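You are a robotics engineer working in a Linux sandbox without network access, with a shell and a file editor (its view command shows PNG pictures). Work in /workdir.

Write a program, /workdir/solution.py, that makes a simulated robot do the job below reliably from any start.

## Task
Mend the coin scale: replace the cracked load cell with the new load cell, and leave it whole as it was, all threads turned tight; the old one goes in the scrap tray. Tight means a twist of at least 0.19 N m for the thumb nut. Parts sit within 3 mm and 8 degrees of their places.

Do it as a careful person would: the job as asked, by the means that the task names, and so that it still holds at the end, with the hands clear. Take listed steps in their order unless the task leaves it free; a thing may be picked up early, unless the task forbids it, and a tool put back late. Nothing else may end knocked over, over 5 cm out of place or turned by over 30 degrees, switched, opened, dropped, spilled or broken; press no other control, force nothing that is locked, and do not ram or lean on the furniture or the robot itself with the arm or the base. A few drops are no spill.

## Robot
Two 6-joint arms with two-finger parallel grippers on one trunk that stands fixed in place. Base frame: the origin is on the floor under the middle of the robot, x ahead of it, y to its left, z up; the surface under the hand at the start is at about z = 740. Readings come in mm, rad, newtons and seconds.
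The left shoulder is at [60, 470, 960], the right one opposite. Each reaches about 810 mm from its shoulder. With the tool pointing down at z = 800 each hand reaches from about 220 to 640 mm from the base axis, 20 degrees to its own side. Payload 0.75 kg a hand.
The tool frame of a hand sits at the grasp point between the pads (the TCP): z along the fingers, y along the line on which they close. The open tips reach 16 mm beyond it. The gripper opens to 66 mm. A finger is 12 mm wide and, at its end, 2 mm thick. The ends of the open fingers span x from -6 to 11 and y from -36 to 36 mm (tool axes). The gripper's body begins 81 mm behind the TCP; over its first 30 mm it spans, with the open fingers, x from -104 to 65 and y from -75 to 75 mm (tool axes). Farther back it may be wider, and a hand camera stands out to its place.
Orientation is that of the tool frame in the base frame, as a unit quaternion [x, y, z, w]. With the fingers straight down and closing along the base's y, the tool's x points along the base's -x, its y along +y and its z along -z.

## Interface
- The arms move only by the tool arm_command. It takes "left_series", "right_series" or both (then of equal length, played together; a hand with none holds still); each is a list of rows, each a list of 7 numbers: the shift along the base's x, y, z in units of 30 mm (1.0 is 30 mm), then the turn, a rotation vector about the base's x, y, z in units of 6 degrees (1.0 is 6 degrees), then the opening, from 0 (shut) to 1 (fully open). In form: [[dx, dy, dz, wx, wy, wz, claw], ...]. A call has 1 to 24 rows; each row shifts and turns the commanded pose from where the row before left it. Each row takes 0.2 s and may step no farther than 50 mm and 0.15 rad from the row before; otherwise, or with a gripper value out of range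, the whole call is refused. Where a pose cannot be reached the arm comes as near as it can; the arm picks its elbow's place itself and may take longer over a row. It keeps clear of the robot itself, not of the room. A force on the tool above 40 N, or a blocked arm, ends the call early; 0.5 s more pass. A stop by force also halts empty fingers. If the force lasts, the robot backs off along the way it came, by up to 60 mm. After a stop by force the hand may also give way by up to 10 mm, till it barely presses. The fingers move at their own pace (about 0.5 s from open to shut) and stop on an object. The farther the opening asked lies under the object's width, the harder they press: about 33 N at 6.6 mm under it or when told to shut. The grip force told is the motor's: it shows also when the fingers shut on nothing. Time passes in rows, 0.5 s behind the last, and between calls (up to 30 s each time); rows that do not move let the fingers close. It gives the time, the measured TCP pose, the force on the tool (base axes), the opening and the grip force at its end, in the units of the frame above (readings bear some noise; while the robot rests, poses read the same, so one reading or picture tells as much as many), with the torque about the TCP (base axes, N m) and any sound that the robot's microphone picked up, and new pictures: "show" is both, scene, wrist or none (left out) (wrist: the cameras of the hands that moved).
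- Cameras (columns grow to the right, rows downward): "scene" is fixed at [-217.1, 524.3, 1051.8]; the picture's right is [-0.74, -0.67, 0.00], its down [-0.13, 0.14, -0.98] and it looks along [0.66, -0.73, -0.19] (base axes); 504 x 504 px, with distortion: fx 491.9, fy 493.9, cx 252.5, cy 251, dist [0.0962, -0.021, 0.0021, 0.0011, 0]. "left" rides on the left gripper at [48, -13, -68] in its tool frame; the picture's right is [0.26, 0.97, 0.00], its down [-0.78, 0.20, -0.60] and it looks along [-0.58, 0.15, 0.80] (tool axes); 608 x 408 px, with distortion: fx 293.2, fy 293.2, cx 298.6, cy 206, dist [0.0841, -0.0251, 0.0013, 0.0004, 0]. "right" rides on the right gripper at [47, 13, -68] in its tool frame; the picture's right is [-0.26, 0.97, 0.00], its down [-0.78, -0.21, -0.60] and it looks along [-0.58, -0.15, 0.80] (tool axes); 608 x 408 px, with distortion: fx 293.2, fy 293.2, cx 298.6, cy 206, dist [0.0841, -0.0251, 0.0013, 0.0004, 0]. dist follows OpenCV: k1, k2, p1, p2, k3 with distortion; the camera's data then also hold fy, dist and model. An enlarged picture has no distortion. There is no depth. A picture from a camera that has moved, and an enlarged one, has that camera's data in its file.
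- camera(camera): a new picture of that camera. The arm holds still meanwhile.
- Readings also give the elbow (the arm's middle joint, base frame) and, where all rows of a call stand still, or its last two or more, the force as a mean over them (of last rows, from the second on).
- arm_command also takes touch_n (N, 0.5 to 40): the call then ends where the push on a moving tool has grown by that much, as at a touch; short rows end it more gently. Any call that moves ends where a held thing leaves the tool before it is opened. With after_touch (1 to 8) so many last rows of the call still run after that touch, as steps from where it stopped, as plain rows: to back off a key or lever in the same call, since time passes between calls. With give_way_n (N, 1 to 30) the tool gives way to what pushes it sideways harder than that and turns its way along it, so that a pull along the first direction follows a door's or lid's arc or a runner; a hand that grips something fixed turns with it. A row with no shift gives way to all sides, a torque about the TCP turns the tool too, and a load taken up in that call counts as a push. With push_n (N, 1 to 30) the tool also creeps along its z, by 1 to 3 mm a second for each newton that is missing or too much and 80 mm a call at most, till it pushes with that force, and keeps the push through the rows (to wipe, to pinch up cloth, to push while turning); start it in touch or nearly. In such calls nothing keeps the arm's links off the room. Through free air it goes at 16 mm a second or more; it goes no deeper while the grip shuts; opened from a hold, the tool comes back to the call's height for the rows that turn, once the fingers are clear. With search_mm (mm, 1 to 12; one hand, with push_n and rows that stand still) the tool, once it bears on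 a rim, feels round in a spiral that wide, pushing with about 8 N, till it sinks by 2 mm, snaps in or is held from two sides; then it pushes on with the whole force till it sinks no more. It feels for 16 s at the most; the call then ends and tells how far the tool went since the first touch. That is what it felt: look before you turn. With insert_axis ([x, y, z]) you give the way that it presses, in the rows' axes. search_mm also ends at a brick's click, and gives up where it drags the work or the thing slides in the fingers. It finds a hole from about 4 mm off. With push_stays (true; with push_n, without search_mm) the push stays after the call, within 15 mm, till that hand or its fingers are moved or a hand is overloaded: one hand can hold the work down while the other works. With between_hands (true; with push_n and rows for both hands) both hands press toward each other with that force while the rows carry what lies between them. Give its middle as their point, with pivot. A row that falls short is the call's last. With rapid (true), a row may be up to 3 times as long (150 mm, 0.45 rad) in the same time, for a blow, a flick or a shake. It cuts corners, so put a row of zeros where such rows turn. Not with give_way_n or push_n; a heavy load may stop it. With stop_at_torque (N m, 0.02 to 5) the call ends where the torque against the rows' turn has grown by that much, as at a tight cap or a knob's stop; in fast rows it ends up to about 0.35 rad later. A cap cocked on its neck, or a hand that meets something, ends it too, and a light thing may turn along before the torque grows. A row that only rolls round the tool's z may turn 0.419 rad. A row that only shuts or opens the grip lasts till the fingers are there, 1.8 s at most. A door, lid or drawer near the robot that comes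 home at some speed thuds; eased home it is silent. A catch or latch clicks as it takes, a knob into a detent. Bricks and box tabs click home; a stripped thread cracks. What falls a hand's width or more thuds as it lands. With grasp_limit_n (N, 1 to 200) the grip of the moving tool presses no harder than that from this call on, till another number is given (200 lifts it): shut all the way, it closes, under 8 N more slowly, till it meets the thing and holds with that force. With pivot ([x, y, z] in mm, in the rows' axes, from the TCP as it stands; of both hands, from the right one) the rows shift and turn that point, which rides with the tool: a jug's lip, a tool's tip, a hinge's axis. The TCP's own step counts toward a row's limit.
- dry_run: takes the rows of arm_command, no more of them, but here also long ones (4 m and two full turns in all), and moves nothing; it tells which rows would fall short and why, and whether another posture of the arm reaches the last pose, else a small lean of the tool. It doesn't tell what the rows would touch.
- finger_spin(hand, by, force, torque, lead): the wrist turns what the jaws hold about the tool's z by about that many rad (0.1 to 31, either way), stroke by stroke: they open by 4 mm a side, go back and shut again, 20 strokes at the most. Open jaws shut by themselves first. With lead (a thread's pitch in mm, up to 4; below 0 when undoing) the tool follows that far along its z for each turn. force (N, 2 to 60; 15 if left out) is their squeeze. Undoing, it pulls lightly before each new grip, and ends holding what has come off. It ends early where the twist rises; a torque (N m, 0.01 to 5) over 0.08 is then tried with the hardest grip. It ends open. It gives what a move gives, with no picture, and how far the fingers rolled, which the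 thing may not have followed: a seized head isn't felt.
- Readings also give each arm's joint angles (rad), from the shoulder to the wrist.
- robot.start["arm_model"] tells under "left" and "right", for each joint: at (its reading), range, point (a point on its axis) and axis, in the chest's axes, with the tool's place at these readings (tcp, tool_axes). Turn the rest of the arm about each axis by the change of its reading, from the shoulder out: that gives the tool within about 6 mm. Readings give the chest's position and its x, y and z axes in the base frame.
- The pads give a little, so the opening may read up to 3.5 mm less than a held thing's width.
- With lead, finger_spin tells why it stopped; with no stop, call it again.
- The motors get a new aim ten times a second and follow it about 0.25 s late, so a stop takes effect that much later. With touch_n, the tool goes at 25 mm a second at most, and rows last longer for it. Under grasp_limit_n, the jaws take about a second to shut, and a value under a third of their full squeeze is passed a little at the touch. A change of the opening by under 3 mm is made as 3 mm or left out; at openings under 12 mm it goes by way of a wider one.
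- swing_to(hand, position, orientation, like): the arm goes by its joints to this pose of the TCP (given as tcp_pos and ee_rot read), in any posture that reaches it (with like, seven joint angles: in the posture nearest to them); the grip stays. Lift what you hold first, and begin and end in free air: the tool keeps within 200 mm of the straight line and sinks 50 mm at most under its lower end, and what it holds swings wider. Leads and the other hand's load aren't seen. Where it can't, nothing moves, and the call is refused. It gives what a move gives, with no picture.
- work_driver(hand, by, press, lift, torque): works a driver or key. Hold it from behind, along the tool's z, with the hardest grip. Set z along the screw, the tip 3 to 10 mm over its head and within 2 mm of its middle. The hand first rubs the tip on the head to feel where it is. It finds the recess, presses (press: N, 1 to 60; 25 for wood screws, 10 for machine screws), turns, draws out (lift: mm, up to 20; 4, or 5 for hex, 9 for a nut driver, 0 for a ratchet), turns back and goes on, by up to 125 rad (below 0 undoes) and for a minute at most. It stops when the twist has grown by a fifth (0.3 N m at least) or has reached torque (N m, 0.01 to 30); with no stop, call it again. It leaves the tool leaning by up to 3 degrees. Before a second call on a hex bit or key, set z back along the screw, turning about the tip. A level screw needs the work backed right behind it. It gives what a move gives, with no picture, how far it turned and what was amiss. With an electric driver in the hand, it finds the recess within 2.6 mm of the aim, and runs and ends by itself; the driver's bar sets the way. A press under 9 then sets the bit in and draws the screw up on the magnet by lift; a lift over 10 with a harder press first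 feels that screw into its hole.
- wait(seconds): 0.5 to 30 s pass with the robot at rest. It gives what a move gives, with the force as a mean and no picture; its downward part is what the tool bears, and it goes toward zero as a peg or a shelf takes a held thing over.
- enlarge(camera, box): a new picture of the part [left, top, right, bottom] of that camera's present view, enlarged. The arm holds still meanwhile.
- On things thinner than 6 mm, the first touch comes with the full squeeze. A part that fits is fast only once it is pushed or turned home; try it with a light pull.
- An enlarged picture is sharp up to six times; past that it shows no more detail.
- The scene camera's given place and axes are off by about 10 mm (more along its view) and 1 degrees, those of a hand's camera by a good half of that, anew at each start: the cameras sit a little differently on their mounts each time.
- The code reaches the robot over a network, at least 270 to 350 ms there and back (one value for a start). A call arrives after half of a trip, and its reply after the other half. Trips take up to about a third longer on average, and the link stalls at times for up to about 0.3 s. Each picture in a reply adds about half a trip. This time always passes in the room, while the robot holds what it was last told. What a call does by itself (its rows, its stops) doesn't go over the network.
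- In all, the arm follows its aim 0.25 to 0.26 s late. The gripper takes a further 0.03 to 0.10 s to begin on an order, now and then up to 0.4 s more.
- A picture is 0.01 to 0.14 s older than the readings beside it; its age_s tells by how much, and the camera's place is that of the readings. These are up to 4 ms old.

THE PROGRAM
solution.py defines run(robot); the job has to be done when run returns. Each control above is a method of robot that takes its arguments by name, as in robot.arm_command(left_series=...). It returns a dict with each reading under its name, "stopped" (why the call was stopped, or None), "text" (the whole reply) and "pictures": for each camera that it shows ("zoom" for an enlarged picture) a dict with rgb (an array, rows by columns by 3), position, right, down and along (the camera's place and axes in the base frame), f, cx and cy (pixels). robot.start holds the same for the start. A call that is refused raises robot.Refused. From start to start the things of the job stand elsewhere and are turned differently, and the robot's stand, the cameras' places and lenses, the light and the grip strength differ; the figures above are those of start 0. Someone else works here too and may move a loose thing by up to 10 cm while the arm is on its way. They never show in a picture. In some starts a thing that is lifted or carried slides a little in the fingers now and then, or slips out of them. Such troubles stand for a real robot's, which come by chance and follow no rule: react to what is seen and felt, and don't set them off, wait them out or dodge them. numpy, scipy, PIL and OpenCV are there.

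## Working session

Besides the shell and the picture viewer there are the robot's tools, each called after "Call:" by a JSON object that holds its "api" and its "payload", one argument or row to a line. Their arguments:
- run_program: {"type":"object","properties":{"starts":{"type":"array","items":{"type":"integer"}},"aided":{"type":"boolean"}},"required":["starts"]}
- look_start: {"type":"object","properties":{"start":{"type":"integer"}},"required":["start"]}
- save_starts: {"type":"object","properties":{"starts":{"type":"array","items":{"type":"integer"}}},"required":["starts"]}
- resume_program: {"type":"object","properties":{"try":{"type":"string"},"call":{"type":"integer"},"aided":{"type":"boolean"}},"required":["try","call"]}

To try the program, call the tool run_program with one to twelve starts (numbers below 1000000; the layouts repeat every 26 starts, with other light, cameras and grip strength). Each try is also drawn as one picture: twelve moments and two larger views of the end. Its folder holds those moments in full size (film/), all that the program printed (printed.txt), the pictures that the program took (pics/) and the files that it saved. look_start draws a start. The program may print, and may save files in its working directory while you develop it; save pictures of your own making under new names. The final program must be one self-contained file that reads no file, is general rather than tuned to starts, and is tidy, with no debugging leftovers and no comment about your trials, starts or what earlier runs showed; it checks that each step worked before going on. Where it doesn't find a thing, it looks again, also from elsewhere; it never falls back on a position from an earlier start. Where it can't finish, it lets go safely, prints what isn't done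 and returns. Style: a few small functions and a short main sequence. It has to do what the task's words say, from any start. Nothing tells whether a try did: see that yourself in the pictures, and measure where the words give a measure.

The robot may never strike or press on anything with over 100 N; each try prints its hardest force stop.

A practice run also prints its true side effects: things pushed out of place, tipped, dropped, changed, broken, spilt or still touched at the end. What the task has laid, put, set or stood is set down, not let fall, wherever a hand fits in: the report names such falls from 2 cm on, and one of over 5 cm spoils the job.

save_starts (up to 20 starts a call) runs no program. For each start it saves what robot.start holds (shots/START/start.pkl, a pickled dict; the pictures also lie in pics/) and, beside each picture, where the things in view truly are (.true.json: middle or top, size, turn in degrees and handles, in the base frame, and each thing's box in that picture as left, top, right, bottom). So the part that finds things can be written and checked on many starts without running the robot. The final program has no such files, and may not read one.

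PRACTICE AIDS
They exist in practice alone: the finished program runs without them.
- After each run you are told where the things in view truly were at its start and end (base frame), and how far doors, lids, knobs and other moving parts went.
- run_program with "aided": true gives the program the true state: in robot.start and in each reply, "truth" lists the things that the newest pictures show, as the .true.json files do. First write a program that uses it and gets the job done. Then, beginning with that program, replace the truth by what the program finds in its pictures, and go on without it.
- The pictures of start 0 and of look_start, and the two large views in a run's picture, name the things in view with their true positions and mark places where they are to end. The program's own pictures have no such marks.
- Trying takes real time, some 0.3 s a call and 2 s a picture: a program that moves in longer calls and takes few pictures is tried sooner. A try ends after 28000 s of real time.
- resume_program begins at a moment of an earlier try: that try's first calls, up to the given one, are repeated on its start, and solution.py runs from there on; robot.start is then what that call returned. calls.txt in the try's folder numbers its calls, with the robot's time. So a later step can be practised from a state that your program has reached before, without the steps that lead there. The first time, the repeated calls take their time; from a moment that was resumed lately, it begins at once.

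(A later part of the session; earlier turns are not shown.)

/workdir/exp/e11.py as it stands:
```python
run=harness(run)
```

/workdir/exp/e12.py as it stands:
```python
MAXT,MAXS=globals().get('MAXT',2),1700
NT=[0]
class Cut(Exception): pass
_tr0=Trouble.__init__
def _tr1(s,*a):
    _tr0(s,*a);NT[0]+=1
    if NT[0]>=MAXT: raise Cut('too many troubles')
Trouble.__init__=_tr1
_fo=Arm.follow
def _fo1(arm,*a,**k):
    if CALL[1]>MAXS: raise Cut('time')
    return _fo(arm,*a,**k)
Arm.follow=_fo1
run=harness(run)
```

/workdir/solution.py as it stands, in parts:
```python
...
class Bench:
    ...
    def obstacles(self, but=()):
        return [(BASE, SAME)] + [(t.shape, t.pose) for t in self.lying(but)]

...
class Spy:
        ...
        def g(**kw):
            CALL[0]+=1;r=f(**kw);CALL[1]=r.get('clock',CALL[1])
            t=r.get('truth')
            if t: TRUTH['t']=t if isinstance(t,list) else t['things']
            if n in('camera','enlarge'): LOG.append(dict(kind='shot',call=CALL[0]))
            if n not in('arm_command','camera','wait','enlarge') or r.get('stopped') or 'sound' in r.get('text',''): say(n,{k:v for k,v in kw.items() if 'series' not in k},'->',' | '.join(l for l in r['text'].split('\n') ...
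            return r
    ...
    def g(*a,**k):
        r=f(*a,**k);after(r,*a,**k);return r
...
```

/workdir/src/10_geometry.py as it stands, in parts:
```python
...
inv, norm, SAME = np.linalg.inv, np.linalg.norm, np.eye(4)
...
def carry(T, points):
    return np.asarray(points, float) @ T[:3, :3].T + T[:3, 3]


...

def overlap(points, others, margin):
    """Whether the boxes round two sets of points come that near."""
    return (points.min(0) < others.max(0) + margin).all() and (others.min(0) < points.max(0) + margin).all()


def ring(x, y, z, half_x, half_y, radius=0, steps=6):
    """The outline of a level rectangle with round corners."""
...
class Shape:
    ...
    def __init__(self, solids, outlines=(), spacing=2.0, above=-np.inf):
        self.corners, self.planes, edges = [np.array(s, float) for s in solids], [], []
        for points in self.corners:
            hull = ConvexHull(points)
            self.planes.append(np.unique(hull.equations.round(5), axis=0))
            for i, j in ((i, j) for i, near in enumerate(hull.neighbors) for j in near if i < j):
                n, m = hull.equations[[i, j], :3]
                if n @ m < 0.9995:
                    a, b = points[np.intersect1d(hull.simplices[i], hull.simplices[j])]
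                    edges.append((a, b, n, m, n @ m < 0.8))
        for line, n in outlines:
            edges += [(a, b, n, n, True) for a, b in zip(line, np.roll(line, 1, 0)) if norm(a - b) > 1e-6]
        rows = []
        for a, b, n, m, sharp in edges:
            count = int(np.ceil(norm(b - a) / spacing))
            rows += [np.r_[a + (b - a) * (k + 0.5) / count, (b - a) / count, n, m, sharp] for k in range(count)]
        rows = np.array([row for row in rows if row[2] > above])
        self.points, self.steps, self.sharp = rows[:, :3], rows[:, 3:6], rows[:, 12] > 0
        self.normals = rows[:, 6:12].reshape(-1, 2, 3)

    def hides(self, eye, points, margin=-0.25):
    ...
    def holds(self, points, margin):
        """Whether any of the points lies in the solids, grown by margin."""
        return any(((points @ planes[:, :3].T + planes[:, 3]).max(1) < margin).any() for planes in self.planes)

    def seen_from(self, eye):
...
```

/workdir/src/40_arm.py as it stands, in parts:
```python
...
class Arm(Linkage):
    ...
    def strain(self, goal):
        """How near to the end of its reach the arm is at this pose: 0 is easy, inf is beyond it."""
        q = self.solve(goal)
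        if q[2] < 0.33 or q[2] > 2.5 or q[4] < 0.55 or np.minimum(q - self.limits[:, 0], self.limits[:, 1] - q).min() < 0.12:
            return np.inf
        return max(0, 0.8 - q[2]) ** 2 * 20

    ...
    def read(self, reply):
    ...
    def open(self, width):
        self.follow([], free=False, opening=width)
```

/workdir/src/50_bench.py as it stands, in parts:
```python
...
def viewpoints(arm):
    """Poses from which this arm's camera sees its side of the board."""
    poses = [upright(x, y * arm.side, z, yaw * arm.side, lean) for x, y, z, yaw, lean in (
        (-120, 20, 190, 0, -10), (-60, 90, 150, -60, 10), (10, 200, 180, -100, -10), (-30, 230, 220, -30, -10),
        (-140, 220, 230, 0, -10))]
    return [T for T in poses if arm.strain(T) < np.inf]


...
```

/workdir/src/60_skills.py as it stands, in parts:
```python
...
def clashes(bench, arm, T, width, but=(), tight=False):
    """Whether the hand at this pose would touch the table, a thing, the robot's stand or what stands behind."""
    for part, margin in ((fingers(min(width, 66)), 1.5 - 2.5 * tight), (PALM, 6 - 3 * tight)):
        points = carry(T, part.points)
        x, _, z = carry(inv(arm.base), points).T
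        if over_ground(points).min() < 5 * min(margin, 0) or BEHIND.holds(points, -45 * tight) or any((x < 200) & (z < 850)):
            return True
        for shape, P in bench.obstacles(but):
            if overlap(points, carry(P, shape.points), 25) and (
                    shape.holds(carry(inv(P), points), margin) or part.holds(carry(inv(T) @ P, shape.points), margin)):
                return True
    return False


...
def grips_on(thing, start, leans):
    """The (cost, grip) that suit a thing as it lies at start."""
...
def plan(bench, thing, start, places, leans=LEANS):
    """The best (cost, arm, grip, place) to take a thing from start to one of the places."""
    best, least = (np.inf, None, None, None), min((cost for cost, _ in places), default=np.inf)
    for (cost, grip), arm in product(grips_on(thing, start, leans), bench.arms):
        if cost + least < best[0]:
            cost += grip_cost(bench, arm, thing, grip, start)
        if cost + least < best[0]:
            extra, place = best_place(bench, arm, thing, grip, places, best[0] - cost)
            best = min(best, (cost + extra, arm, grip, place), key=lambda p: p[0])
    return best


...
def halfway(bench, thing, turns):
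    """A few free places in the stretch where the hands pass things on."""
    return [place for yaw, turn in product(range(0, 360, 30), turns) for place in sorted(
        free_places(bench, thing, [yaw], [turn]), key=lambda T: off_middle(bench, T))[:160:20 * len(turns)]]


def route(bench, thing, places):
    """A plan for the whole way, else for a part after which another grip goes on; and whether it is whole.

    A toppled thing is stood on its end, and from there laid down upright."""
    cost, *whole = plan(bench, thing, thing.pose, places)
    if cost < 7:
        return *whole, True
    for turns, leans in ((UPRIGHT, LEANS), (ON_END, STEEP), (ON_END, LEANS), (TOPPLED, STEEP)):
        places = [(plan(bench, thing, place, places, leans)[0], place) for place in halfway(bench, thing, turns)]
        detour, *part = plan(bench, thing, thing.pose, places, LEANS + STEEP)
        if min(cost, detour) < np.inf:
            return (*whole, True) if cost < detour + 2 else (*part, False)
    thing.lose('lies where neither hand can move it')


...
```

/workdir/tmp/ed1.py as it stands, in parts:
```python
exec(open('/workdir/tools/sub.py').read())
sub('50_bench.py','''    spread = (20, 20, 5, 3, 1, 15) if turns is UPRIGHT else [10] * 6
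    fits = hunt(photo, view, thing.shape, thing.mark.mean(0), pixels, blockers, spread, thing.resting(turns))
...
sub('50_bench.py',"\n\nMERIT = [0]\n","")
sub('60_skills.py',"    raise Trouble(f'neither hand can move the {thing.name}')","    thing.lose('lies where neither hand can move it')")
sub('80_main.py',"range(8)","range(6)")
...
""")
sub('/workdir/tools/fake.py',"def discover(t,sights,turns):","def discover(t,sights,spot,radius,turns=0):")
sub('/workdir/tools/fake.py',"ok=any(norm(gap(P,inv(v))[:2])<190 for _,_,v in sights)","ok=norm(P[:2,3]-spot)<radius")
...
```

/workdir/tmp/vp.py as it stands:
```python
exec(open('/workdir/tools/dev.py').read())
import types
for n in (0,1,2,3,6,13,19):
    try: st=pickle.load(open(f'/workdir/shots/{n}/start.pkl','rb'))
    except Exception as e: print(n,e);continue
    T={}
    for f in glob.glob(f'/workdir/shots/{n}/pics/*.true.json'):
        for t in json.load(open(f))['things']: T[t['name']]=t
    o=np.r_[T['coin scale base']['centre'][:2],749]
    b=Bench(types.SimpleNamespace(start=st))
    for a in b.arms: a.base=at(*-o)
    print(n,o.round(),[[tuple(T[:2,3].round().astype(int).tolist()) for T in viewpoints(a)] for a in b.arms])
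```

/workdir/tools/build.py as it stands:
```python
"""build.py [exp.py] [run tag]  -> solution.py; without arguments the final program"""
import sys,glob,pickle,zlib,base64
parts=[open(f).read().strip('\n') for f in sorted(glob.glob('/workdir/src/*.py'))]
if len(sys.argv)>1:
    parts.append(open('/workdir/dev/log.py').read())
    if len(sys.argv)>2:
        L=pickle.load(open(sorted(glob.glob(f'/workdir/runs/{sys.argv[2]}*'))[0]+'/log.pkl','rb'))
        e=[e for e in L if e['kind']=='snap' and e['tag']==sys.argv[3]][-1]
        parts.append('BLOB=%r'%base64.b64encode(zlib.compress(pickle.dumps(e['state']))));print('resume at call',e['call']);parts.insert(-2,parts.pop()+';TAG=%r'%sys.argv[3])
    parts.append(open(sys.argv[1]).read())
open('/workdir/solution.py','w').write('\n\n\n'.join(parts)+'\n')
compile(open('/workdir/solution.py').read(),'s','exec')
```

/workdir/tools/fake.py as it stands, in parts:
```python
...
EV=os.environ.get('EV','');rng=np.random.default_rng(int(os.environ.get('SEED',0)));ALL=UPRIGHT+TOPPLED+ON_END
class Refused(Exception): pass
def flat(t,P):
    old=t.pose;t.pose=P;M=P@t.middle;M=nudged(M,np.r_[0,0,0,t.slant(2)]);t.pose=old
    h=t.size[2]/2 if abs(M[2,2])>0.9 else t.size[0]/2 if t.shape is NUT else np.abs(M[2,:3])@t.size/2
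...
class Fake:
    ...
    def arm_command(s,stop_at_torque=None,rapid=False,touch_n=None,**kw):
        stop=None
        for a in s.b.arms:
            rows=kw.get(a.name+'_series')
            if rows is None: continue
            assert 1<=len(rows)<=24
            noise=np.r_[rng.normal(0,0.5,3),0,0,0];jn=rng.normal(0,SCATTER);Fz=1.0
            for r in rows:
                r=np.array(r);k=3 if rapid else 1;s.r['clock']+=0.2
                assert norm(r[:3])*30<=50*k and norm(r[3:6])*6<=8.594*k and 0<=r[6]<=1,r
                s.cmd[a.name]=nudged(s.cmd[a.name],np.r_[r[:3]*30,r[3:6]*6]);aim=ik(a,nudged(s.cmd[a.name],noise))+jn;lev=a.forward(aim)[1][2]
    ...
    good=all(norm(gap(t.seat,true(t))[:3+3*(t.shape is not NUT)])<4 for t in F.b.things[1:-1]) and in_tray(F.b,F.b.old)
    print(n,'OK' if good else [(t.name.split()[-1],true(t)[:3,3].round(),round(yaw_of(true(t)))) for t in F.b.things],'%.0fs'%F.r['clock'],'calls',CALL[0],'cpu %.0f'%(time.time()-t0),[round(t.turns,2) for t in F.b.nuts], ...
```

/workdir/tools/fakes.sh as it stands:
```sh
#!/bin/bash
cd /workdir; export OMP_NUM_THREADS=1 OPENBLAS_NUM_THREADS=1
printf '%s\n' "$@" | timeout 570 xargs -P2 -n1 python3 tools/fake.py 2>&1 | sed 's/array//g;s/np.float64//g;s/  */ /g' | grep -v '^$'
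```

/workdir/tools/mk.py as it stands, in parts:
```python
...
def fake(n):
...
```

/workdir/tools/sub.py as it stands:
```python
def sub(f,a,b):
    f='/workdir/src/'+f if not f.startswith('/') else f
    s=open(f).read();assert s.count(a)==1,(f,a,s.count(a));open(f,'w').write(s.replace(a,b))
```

```bash
cd /workdir && cat /tmp/bash_jobs.1000/b7d23a1e3785/stdout; for n in 0 2 3 6 13 1; do echo == $n; grep -E 'TROUBLE|ROUTE.*(half)|cpu' tmp/fake/log_$n.txt | cut -c1-220 | head -12; tail -1 tmp/fake/log_$n.txt | cut -c1-150; done
```

```text
SLIP thumb nut [-119. 130.]
Trouble: the thumb nut is not in the fingers.
2 [('cell', ([-114., -251., 4.]), 0), ('cell', ([-1., 26., 28.]), -1), ('plate', ([ 2., 74., 50.]), 90), ('nut', ([-28., 72., 59.]), -67), ('nut', ([28., 72., 59.]), -144), ('carrier', ([ -3., -24., 50.]), -1), ('scoop', ([ -4., -24., 62.]), -1), ('tray', ([-115., -250., 0.]), 0)] 1300s calls 618 cpu 170 [(-0.08), (-0.09)]
SLIP thumb nut [-108. 111.]
Trouble: the thumb nut is not in the fingers.
0 OK 1042s calls 487 cpu 288 [(-0.08), (-0.08)]
MOVED [ 44. 214. 0. 0. 0. -7.]
Trouble: the new load cell does not lie as it did.
3 OK 791s calls 391 cpu 9 [(-0.08), (-0.08)]
MOVED [-133. 23. 0. 0. 0. -30.]
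Trouble: the new load cell does not lie as it did.
6 OK 1241s calls 589 cpu 37 [(-0.08), (-0.08)]
SLIP cracked load cell [-156. -63.]
Trouble: the cracked load cell is not in the fingers.
SLIP clamp plate [ 12. 263.]
Trouble: the clamp plate is not in the fingers.
13 OK 934s calls 460 cpu 135 [(-0.08), (-0.08)]
SLIP cracked load cell [-133. -67.]
Trouble: the cracked load cell is not in the fingers.
SLIP clamp plate [ 20. 237.]
Trouble: the clamp plate is not in the fingers.
FALL coin scoop 61.78604881891872
Trouble: the coin scoop does not sit right.
Trouble: the coin scoop lies where neither hand can move it.
Trouble: the coin scoop lies where neither hand can move it.
Trouble: the coin scoop lies where neither hand can move it.
Trouble: the coin scoop lies where neither hand can move it.
Trouble: the coin scoop lies where neither hand can move it.
Stopped: a step keeps failing. Not done: fit the scoop
1 [('cell', ([-126., -250., 15.]), 0), ('cell', ([-1., 28., 28.]), 0), ('plate', ([-2., 73., 50.]), 90), ('nut', ([-28., 72., 59.]), -160), ('nut', ([28., 72., 59.]), -154), ('carrier', ([ -4., -23., 50.]), 0), ('scoop', ([ -5., -25., 0.]), -1), ('tray', ([-115., -250., 0.]), 0)] 1129s calls 540 cpu 494 [(-0.08), (-0.08)]
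== 0
[86 205s] TROUBLE the thumb nut is not in the fingers ['unscrew', 'undo', 'lift', 'go', 'check_move', 'check_grip', 'lose']
[100 241s] ROUTE thumb nut left tilts 50 48 up [-0.  0. -1.] [ 0. -1.  0.] grip at [-4.6  -7.96 -6.19] x [-0.32 -0.56  0.77] from [-107.92  111.37   12.3   139.95  113.2     0.  ] to [-111.08   50.67   13.    -90.     -0
[114 269s] ROUTE thumb nut left tilts 35 55 up [-0. -1.  0.] [0. 0. 1.] grip at [ 0.   -8.93 13.03] x [-0.   -0.57 -0.82] from [-112.26   52.36   13.    -90.      0.15  -29.83] to [-132.   16.    0.    0.    0.  -90.] ha
[487 1042s] cpu 284.55294222000003
[487 1042s] cpu 284.55294222000003
== 2
[113 268s] TROUBLE the thumb nut is not in the fingers ['park', 'set_down', 'hover', 'travel', 'check_move', 'check_grip', 'lose']
[128 307s] ROUTE thumb nut left tilts 35 55 up [-0.  0. -1.] [ 0. -1.  0.] grip at [ 0.   -6.88 -4.13] x [-0.    0.82 -0.57] from [-119.07  129.9    12.3   135.47  118.53    0.  ] to [-145.33  188.93   13.    -90.     -0
[142 333s] ROUTE thumb nut left tilts 45 45 up [-0. -1. -0.] [0. 0. 1.] grip at [  0.   -11.61  14.64] x [0.   0.71 0.71] from [-146.64  188.57   13.    -90.      0.26  -59.97] to [-108.  216.    0.    0.    0.  -90.] ha
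[300 678s] ROUTE new load cell left tilts 0 0 up [0. 0. 1.] [0. 0. 1.] grip at [-0.  22.  21.9] x [-0.  1. -0.] from [-14. 214.   0.   0.   0.  11.] to [-132.  120.    0.    0.    0.    0.] half
[618 1300s] cpu 167.32117727899998
[618 1300s] cpu 167.32117727899998
== 3
[160 360s] TROUBLE the new load cell does not lie as it did ['refit', 'bring', 'take', 'reach_for', '<lambda>', 'spot_lying', 'lose']
[391 791s] cpu 8.658155569
[391 791s] cpu 8.658155569
== 6
[251 575s] ROUTE new load cell left tilts 0 0 up [0. 0. 1.] [0. 0. 1.] grip at [-0.  22.  21.9] x [-0.  1. -0.] from [-88. 215.   0.   0.   0.  78.] to [-132.   64.    0.    0.    0.    0.] half
[255 588s] TROUBLE the new load cell does not lie as it did ['refit', 'bring', 'take', 'reach_for', '<lambda>', 'spot_lying', 'lose']
[589 1241s] cpu 36.277649584
[589 1241s] cpu 36.277649584
== 13
[138 305s] ROUTE cracked load cell left tilts 0 0 up [0. 0. 1.] [0. 0. 1.] grip at [-0.  22.  21.9] x [-0.  1. -0.] from [ 0. 27. 28.  0.  0.  0.] to [-132.  -80.    0.    0.    0.   30.] half
[160 347s] TROUBLE the cracked load cell is not in the fingers ['bring', 'take', 'lift', 'go', 'check_move', 'check_grip', 'lose']
[224 472s] TROUBLE the clamp plate is not in the fingers ['bring', 'take', 'lift', 'go', 'check_move', 'check_grip', 'lose']
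[238 507s] ROUTE clamp plate left tilts 35 55 up [-1.  0.  0.] [ 0. -1.  0.] grip at [-8.93 -6.88  4.5 ] x [-0.57  0.82 -0.  ] from [ 11.63 263.46  14.    -0.    90.    -4.28] to [-118.25 -115.9    39.    -90.     -0.   
[252 537s] ROUTE clamp plate left tilts 45 45 up [-0. -1. -0.] [0. 0. 1.] grip at [ -0.   -11.61  12.99] x [-0.    0.71  0.71] from [-120.58 -117.62   39.    -90.      0.    -30.45] to [-20. 224.   0.   0.   0.  90.] hal
[460 934s] cpu 132.06501515
[460 934s] cpu 132.06501515
== 1
[135 300s] ROUTE cracked load cell left tilts 0 0 up [0. 0. 1.] [0. 0. 1.] grip at [-0.  22.  21.9] x [-0.  1. -0.] from [ 0. 27. 28.  0.  0.  0.] to [-132.  -80.    0.    0.    0.   30.] half
[157 341s] TROUBLE the cracked load cell is not in the fingers ['bring', 'take', 'lift', 'go', 'check_move', 'check_grip', 'lose']
[218 468s] TROUBLE the clamp plate is not in the fingers ['bring', 'take', 'lift', 'go', 'check_move', 'check_grip', 'lose']
[232 503s] ROUTE clamp plate left tilts 0 0 up [-1.  0.  0.] [-1.  0.  0.] grip at [-10.9   0.    4.5] x [ 0.  1. -0.] from [ 19.56 237.46  14.     0.    90.    64.84] to [-41.75 236.1   14.    -0.    90.   120.  ] half
[246 525s] ROUTE clamp plate left tilts 35 54 up [-1. -0. -0.] [0. 1. 0.] grip at [-12.43   6.88   4.5 ] x [ 0.57  0.82 -0.  ] from [-41.23 235.11  14.    -0.    90.   119.94] to [-116.  -115.5   39.    90.     0.     0.
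[261 555s] ROUTE clamp plate right tilts 39 50 up [-0.  1.  0.] [0. 0. 1.] grip at [ 0.    8.17 12.21] x [-0.    0.64 -0.77] from [-116.34 -114.89   39.     90.      0.      0.03] to [-132.  -80.    0.    0.    0.   90.]
[473 966s] TROUBLE the coin scoop does not sit right ['run', 'attempt', 'attempt', 'refit', 'bring', 'seat_on', 'lose']
[487 999s] TROUBLE the coin scoop lies where neither hand can move it ['attempt', 'attempt', 'refit', 'bring', 'route', 'lose']
[500 1031s] TROUBLE the coin scoop lies where neither hand can move it ['attempt', 'attempt', 'refit', 'bring', 'route', 'lose']
[513 1062s] TROUBLE the coin scoop lies where neither hand can move it ['attempt', 'attempt', 'refit', 'bring', 'route', 'lose']
[526 1094s] TROUBLE the coin scoop lies where neither hand can move it ['attempt', 'attempt', 'refit', 'bring', 'route', 'lose']
[539 1125s] TROUBLE the coin scoop lies where neither hand can move it ['attempt', 'attempt', 'refit', 'bring', 'route', 'lose']
[540 1129s] cpu 490.321275819
```

```bash
cd /workdir && export OMP_NUM_THREADS=1; cat > tmp/ed2.py <<'E'
exec(open('/workdir/tools/sub.py').read())
sub('60_skills.py','''        places = [(plan(bench, thing, place, places, leans)[0], place) for place in halfway(bench, thing, turns)]
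''','''        goals = places[::len(places) // 30 + 1]
        places = [(plan(bench, thing, place, goals, leans)[0], place) for place in halfway(bench, thing, turns)]
''')
sub('50_bench.py','''        (-140, 220, 230, 0, -10))]
    return [T for T in poses if arm.strain(T) < np.inf]''','''        (-140, 220, 230, 0, -10), (-60, 230, 170, -60, 10), (-150, 110, 170, -20, 10))]
    return [T for T in poses if arm.strain(T) < np.inf][:5]''')
sub('/workdir/tools/fake.py',"        stop=None\n","        stop=None;GAPS.append(time.time()-LAST[0]);LAST[0]=time.time()\n")
sub('/workdir/tools/fake.py',"class Refused(Exception): pass\n","class Refused(Exception): pass\nGAPS=[];LAST=[time.time()]\n")
sub('/workdir/tools/fake.py',"'cpu %.0f'%(time.time()-t0),","'cpu %.0f max %.0f'%(time.time()-t0,max(GAPS)),")
E
python3 tmp/ed2.py && python3 tools/build.py exp/e11.py && python3 tmp/vp.py | cut -c1-150; EV=slip3 REST=1 timeout 500 tools/fakes.sh 0 2 | cut -c1-200
```

```text
0 [458. -20. 749.] [[(-120, 20), (-60, 90), (10, 200), (-30, 230), (-140, 220)], [(-120, -20), (-60, -90), (10, -200), (-30, -230), (-140, -220)]]
1 [508.  80. 749.] [[(-120, 20), (-60, 90), (10, 200), (-30, 230), (-140, 220)], [(-60, -90), (-30, -230), (-140, -220), (-60, -230), (-150, -110)]]
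2 [ 508. -120.  749.] [[(-140, 220), (-60, 230), (-150, 110)], [(-120, -20), (-60, -90), (10, -200), (-30, -230), (-140, -220)]]
3 [458.  30. 749.] [[(-120, 20), (-60, 90), (10, 200), (-30, 230), (-140, 220)], [(-60, -90), (10, -200), (-30, -230), (-140, -220), (-60, -230)]]
6 [458. -70. 749.] [[(-60, 90), (10, 200), (-30, 230), (-140, 220), (-60, 230)], [(-120, -20), (-60, -90), (10, -200), (-30, -230), (-140, -220)]]
13 [458.  80. 749.] [[(-120, 20), (-60, 90), (10, 200), (-30, 230), (-140, 220)], [(-60, -90), (10, -200), (-30, -230), (-140, -220), (-60, -230)]]
19 [ 508. -120.  749.] [[(-140, 220), (-60, 230), (-150, 110)], [(-120, -20), (-60, -90), (10, -200), (-30, -230), (-140, -220)]]
SLIP thumb nut [-106. 113.]
Trouble: the thumb nut is not in the fingers.
2 OK 1304s calls 628 cpu 79 max 46 [(-0.08), (-0.09)]
SLIP thumb nut [-108. 111.]
Trouble: the thumb nut is not in the fingers.
0 OK 1042s calls 487 cpu 90 max 57 [(-0.08), (-0.08)]
```

```bash
cd /workdir && export OMP_NUM_THREADS=1; EV=slip3 REST=1 timeout 500 python3 -m cProfile -o /tmp/prof.out tools/fake.py 0 | cut -c1-200; python3 -c "
import pstats;pstats.Stats('/tmp/prof.out').sort_stats('cumtime').print_stats('solution.py',22)" | cut -c1-130 | tail -28
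```

```text
SLIP thumb nut [-108.  111.]
Trouble: the thumb nut is not in the fingers.
0 OK 1042s calls 487 cpu 105 max 64 [np.float64(-0.08), np.float64(-0.08)]
   List reduced from 2491 to 195 due to restriction <'solution.py'>
   List reduced from 195 to 22 due to restriction <22>

   ncalls  tottime  percall  cumtime  percall filename:lineno(function)
        1    0.000    0.000  105.045  105.045 solution.py:1665(run)
        1    0.000    0.000  105.033  105.033 solution.py:1568(run)
       13    0.000    0.000  104.483    8.037 solution.py:1689(attempt)
       13    0.000    0.000  104.482    8.037 solution.py:1540(attempt)
  709/519    0.006    0.000  102.896    0.198 solution.py:1610(g)
        3    0.000    0.000   96.639   32.213 solution.py:1488(unscrew)
        9    0.000    0.000   95.957   10.662 solution.py:1232(bring)
        4    0.000    0.000   94.166   23.542 solution.py:1484(put_aside)
       11    0.001    0.000   92.874    8.443 solution.py:1078(route)
      302    0.121    0.000   92.451    0.306 solution.py:1035(plan)
   250224    0.650    0.000   89.135    0.000 solution.py:1016(grip_cost)
    16647    0.092    0.000   74.031    0.004 solution.py:991(leeway)
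    24208    1.012    0.000   73.932    0.003 solution.py:977(clashes)
   116083    0.118    0.000   37.948    0.000 solution.py:142(holds)
   531097   15.071    0.000   37.689    0.000 solution.py:144(<genexpr>)
   262867    0.950    0.000   25.274    0.000 solution.py:65(overlap)
     7092    0.247    0.000   23.038    0.003 solution.py:1025(best_place)
   108517    1.364    0.000   13.221    0.000 solution.py:502(solve)
   105035    0.204    0.000   13.047    0.000 solution.py:513(strain)
  1341552    3.174    0.000   12.045    0.000 solution.py:15(pose)
   682082    7.009    0.000    7.227    0.000 solution.py:43(carry)
      304    0.029    0.000    6.655    0.022 solution.py:589(follow)
```

```bash
cd /workdir && export OMP_NUM_THREADS=1; cat > tmp/ed3.py <<'E'
exec(open('/workdir/tools/sub.py').read())
sub('10_geometry.py','''def overlap(points, others, margin):
    """Whether the boxes round two sets of points come that near."""
    return (points.min(0) < others.max(0) + margin).all() and (others.min(0) < points.max(0) + margin).all()


''','')
sub('10_geometry.py','''        self.normals = rows[:, 6:12].reshape(-1, 2, 3)
''','''        self.normals, self.half = rows[:, 6:12].reshape(-1, 2, 3), np.ptp(np.vstack(solids), axis=0) / 2
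        self.middle = np.vstack(solids).min(0) + self.half
''')
sub('10_geometry.py','''        return any(((points @ planes[:, :3].T + planes[:, 3]).max(1) < margin).any() for planes in self.planes)
''','''        points = points[(np.abs(points - self.middle) < self.half + margin).all(1)]
        return len(points) > 0 and any(((points @ p[:, :3].T + p[:, 3]).max(1) < margin).any() for p in self.planes)

    def touches(self, other, T, margin):
        """Whether it comes that near to another shape, whose pose in its axes is T."""
        apart = np.abs(carry(T, other.middle) - self.middle) - self.half - np.abs(T[:3, :3]) @ other.half
        return apart.max() < margin and (
            self.holds(carry(T, other.points), margin) or other.holds(carry(inv(T), self.points), margin))
''')
sub('60_skills.py','''        for shape, P in bench.obstacles(but):
            if overlap(points, carry(P, shape.points), 25) and (
                    shape.holds(carry(inv(P), points), margin) or part.holds(carry(inv(T) @ P, shape.points), margin)):
                return True
''','''        if any(part.touches(shape, inv(T) @ P, margin) for shape, P in bench.obstacles(but)):
            return True
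''')
sub('60_skills.py',"product(grips_on(thing, start, leans), bench.arms)","product(sorted(grips_on(thing, start, leans), key=lambda g: g[0]), bench.arms)")
sub('/workdir/tools/fake.py',"class Refused(Exception): pass\n","class Refused(Exception): pass\ndef overlap(p,o,m): return (p.min(0)<o.max(0)+m).all() and (o.min(0)<p.max(0)+m).all()\n")
E
python3 tmp/ed3.py && python3 tools/build.py exp/e11.py; EV=slip3 REST=1 timeout 500 python3 -m cProfile -o /tmp/prof.out tools/fake.py 0 | cut -c1-200; python3 -c "
import pstats;pstats.Stats('/tmp/prof.out').sort_stats('cumtime').print_stats('solution.py',22)" | cut -c1-130 | tail -16
```

```text
SLIP thumb nut [-108.  111.]
Trouble: the thumb nut is not in the fingers.
0 OK 1042s calls 487 cpu 47 max 26 [np.float64(-0.08), np.float64(-0.08)]
       11    0.001    0.000   36.463    3.315 solution.py:1079(route)
      302    0.071    0.000   36.047    0.119 solution.py:1036(plan)
   250050    0.551    0.000   31.968    0.000 solution.py:1017(grip_cost)
    16624    0.070    0.000   18.007    0.001 solution.py:992(leeway)
    24182    0.428    0.000   17.901    0.001 solution.py:980(clashes)
   299525    0.577    0.000   14.219    0.000 solution.py:987(<genexpr>)
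     7086    0.201    0.000   13.581    0.002 solution.py:1026(best_place)
   108241    1.241    0.000   12.503    0.000 solution.py:505(solve)
   104759    0.158    0.000   12.286    0.000 solution.py:516(strain)
  1339620    3.083    0.000   11.548    0.000 solution.py:15(pose)
   262619    1.376    0.000   11.062    0.000 solution.py:143(touches)
   103421    2.702    0.000    7.207    0.000 solution.py:138(holds)
      304    0.029    0.000    6.576    0.022 solution.py:592(follow)
    27879    0.966    0.000    5.672    0.000 solution.py:467(forward)
```

```bash
cd /workdir && export OMP_NUM_THREADS=1; HIT=1 tools/fakes.sh 0 4 7 8 9 10 | cut -c1-200; sed -i 's/MAXT,MAXS=globals().get(.MAXT.,2),1700/MAXT,MAXS=5,1600/' exp/e12.py; head -1 exp/e12.py; python3 tools/build.py exp/e12.py
```

```text
0 OK 931s calls 439 cpu 11 max 0 [(-0.08), (-0.09)]
4 OK 1194s calls 577 cpu 19 max 5 [(-0.08), (-0.09)]
7 OK 946s calls 451 cpu 12 max 0 [(-0.08), (-0.08)]
9 OK 951s calls 452 cpu 12 max 0 [(-0.08), (-0.08)]
HIT new load cell 558 ['scoop carrier']
8 [('cell', ([-114., -251., 4.]), 0), ('cell', ([ 1., 26., 28.]), 0), ('plate', ([-1., 73., 50.]), 90), ('nut', ([-28., 72., 59.]), 130), ('nut', ([28., 72., 59.]), 88), ('carrier', ([ 3., -22., 50.])
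10 [('cell', ([-113., -251., 4.]), 0), ('cell', ([-1., 27., 28.]), 0), ('plate', ([-1., 72., 50.]), 90), ('nut', ([-28., 72., 59.]), 133), ('nut', ([28., 72., 59.]), 160), ('carrier', ([ -2., -26., 50
MAXT,MAXS=5,1600
```

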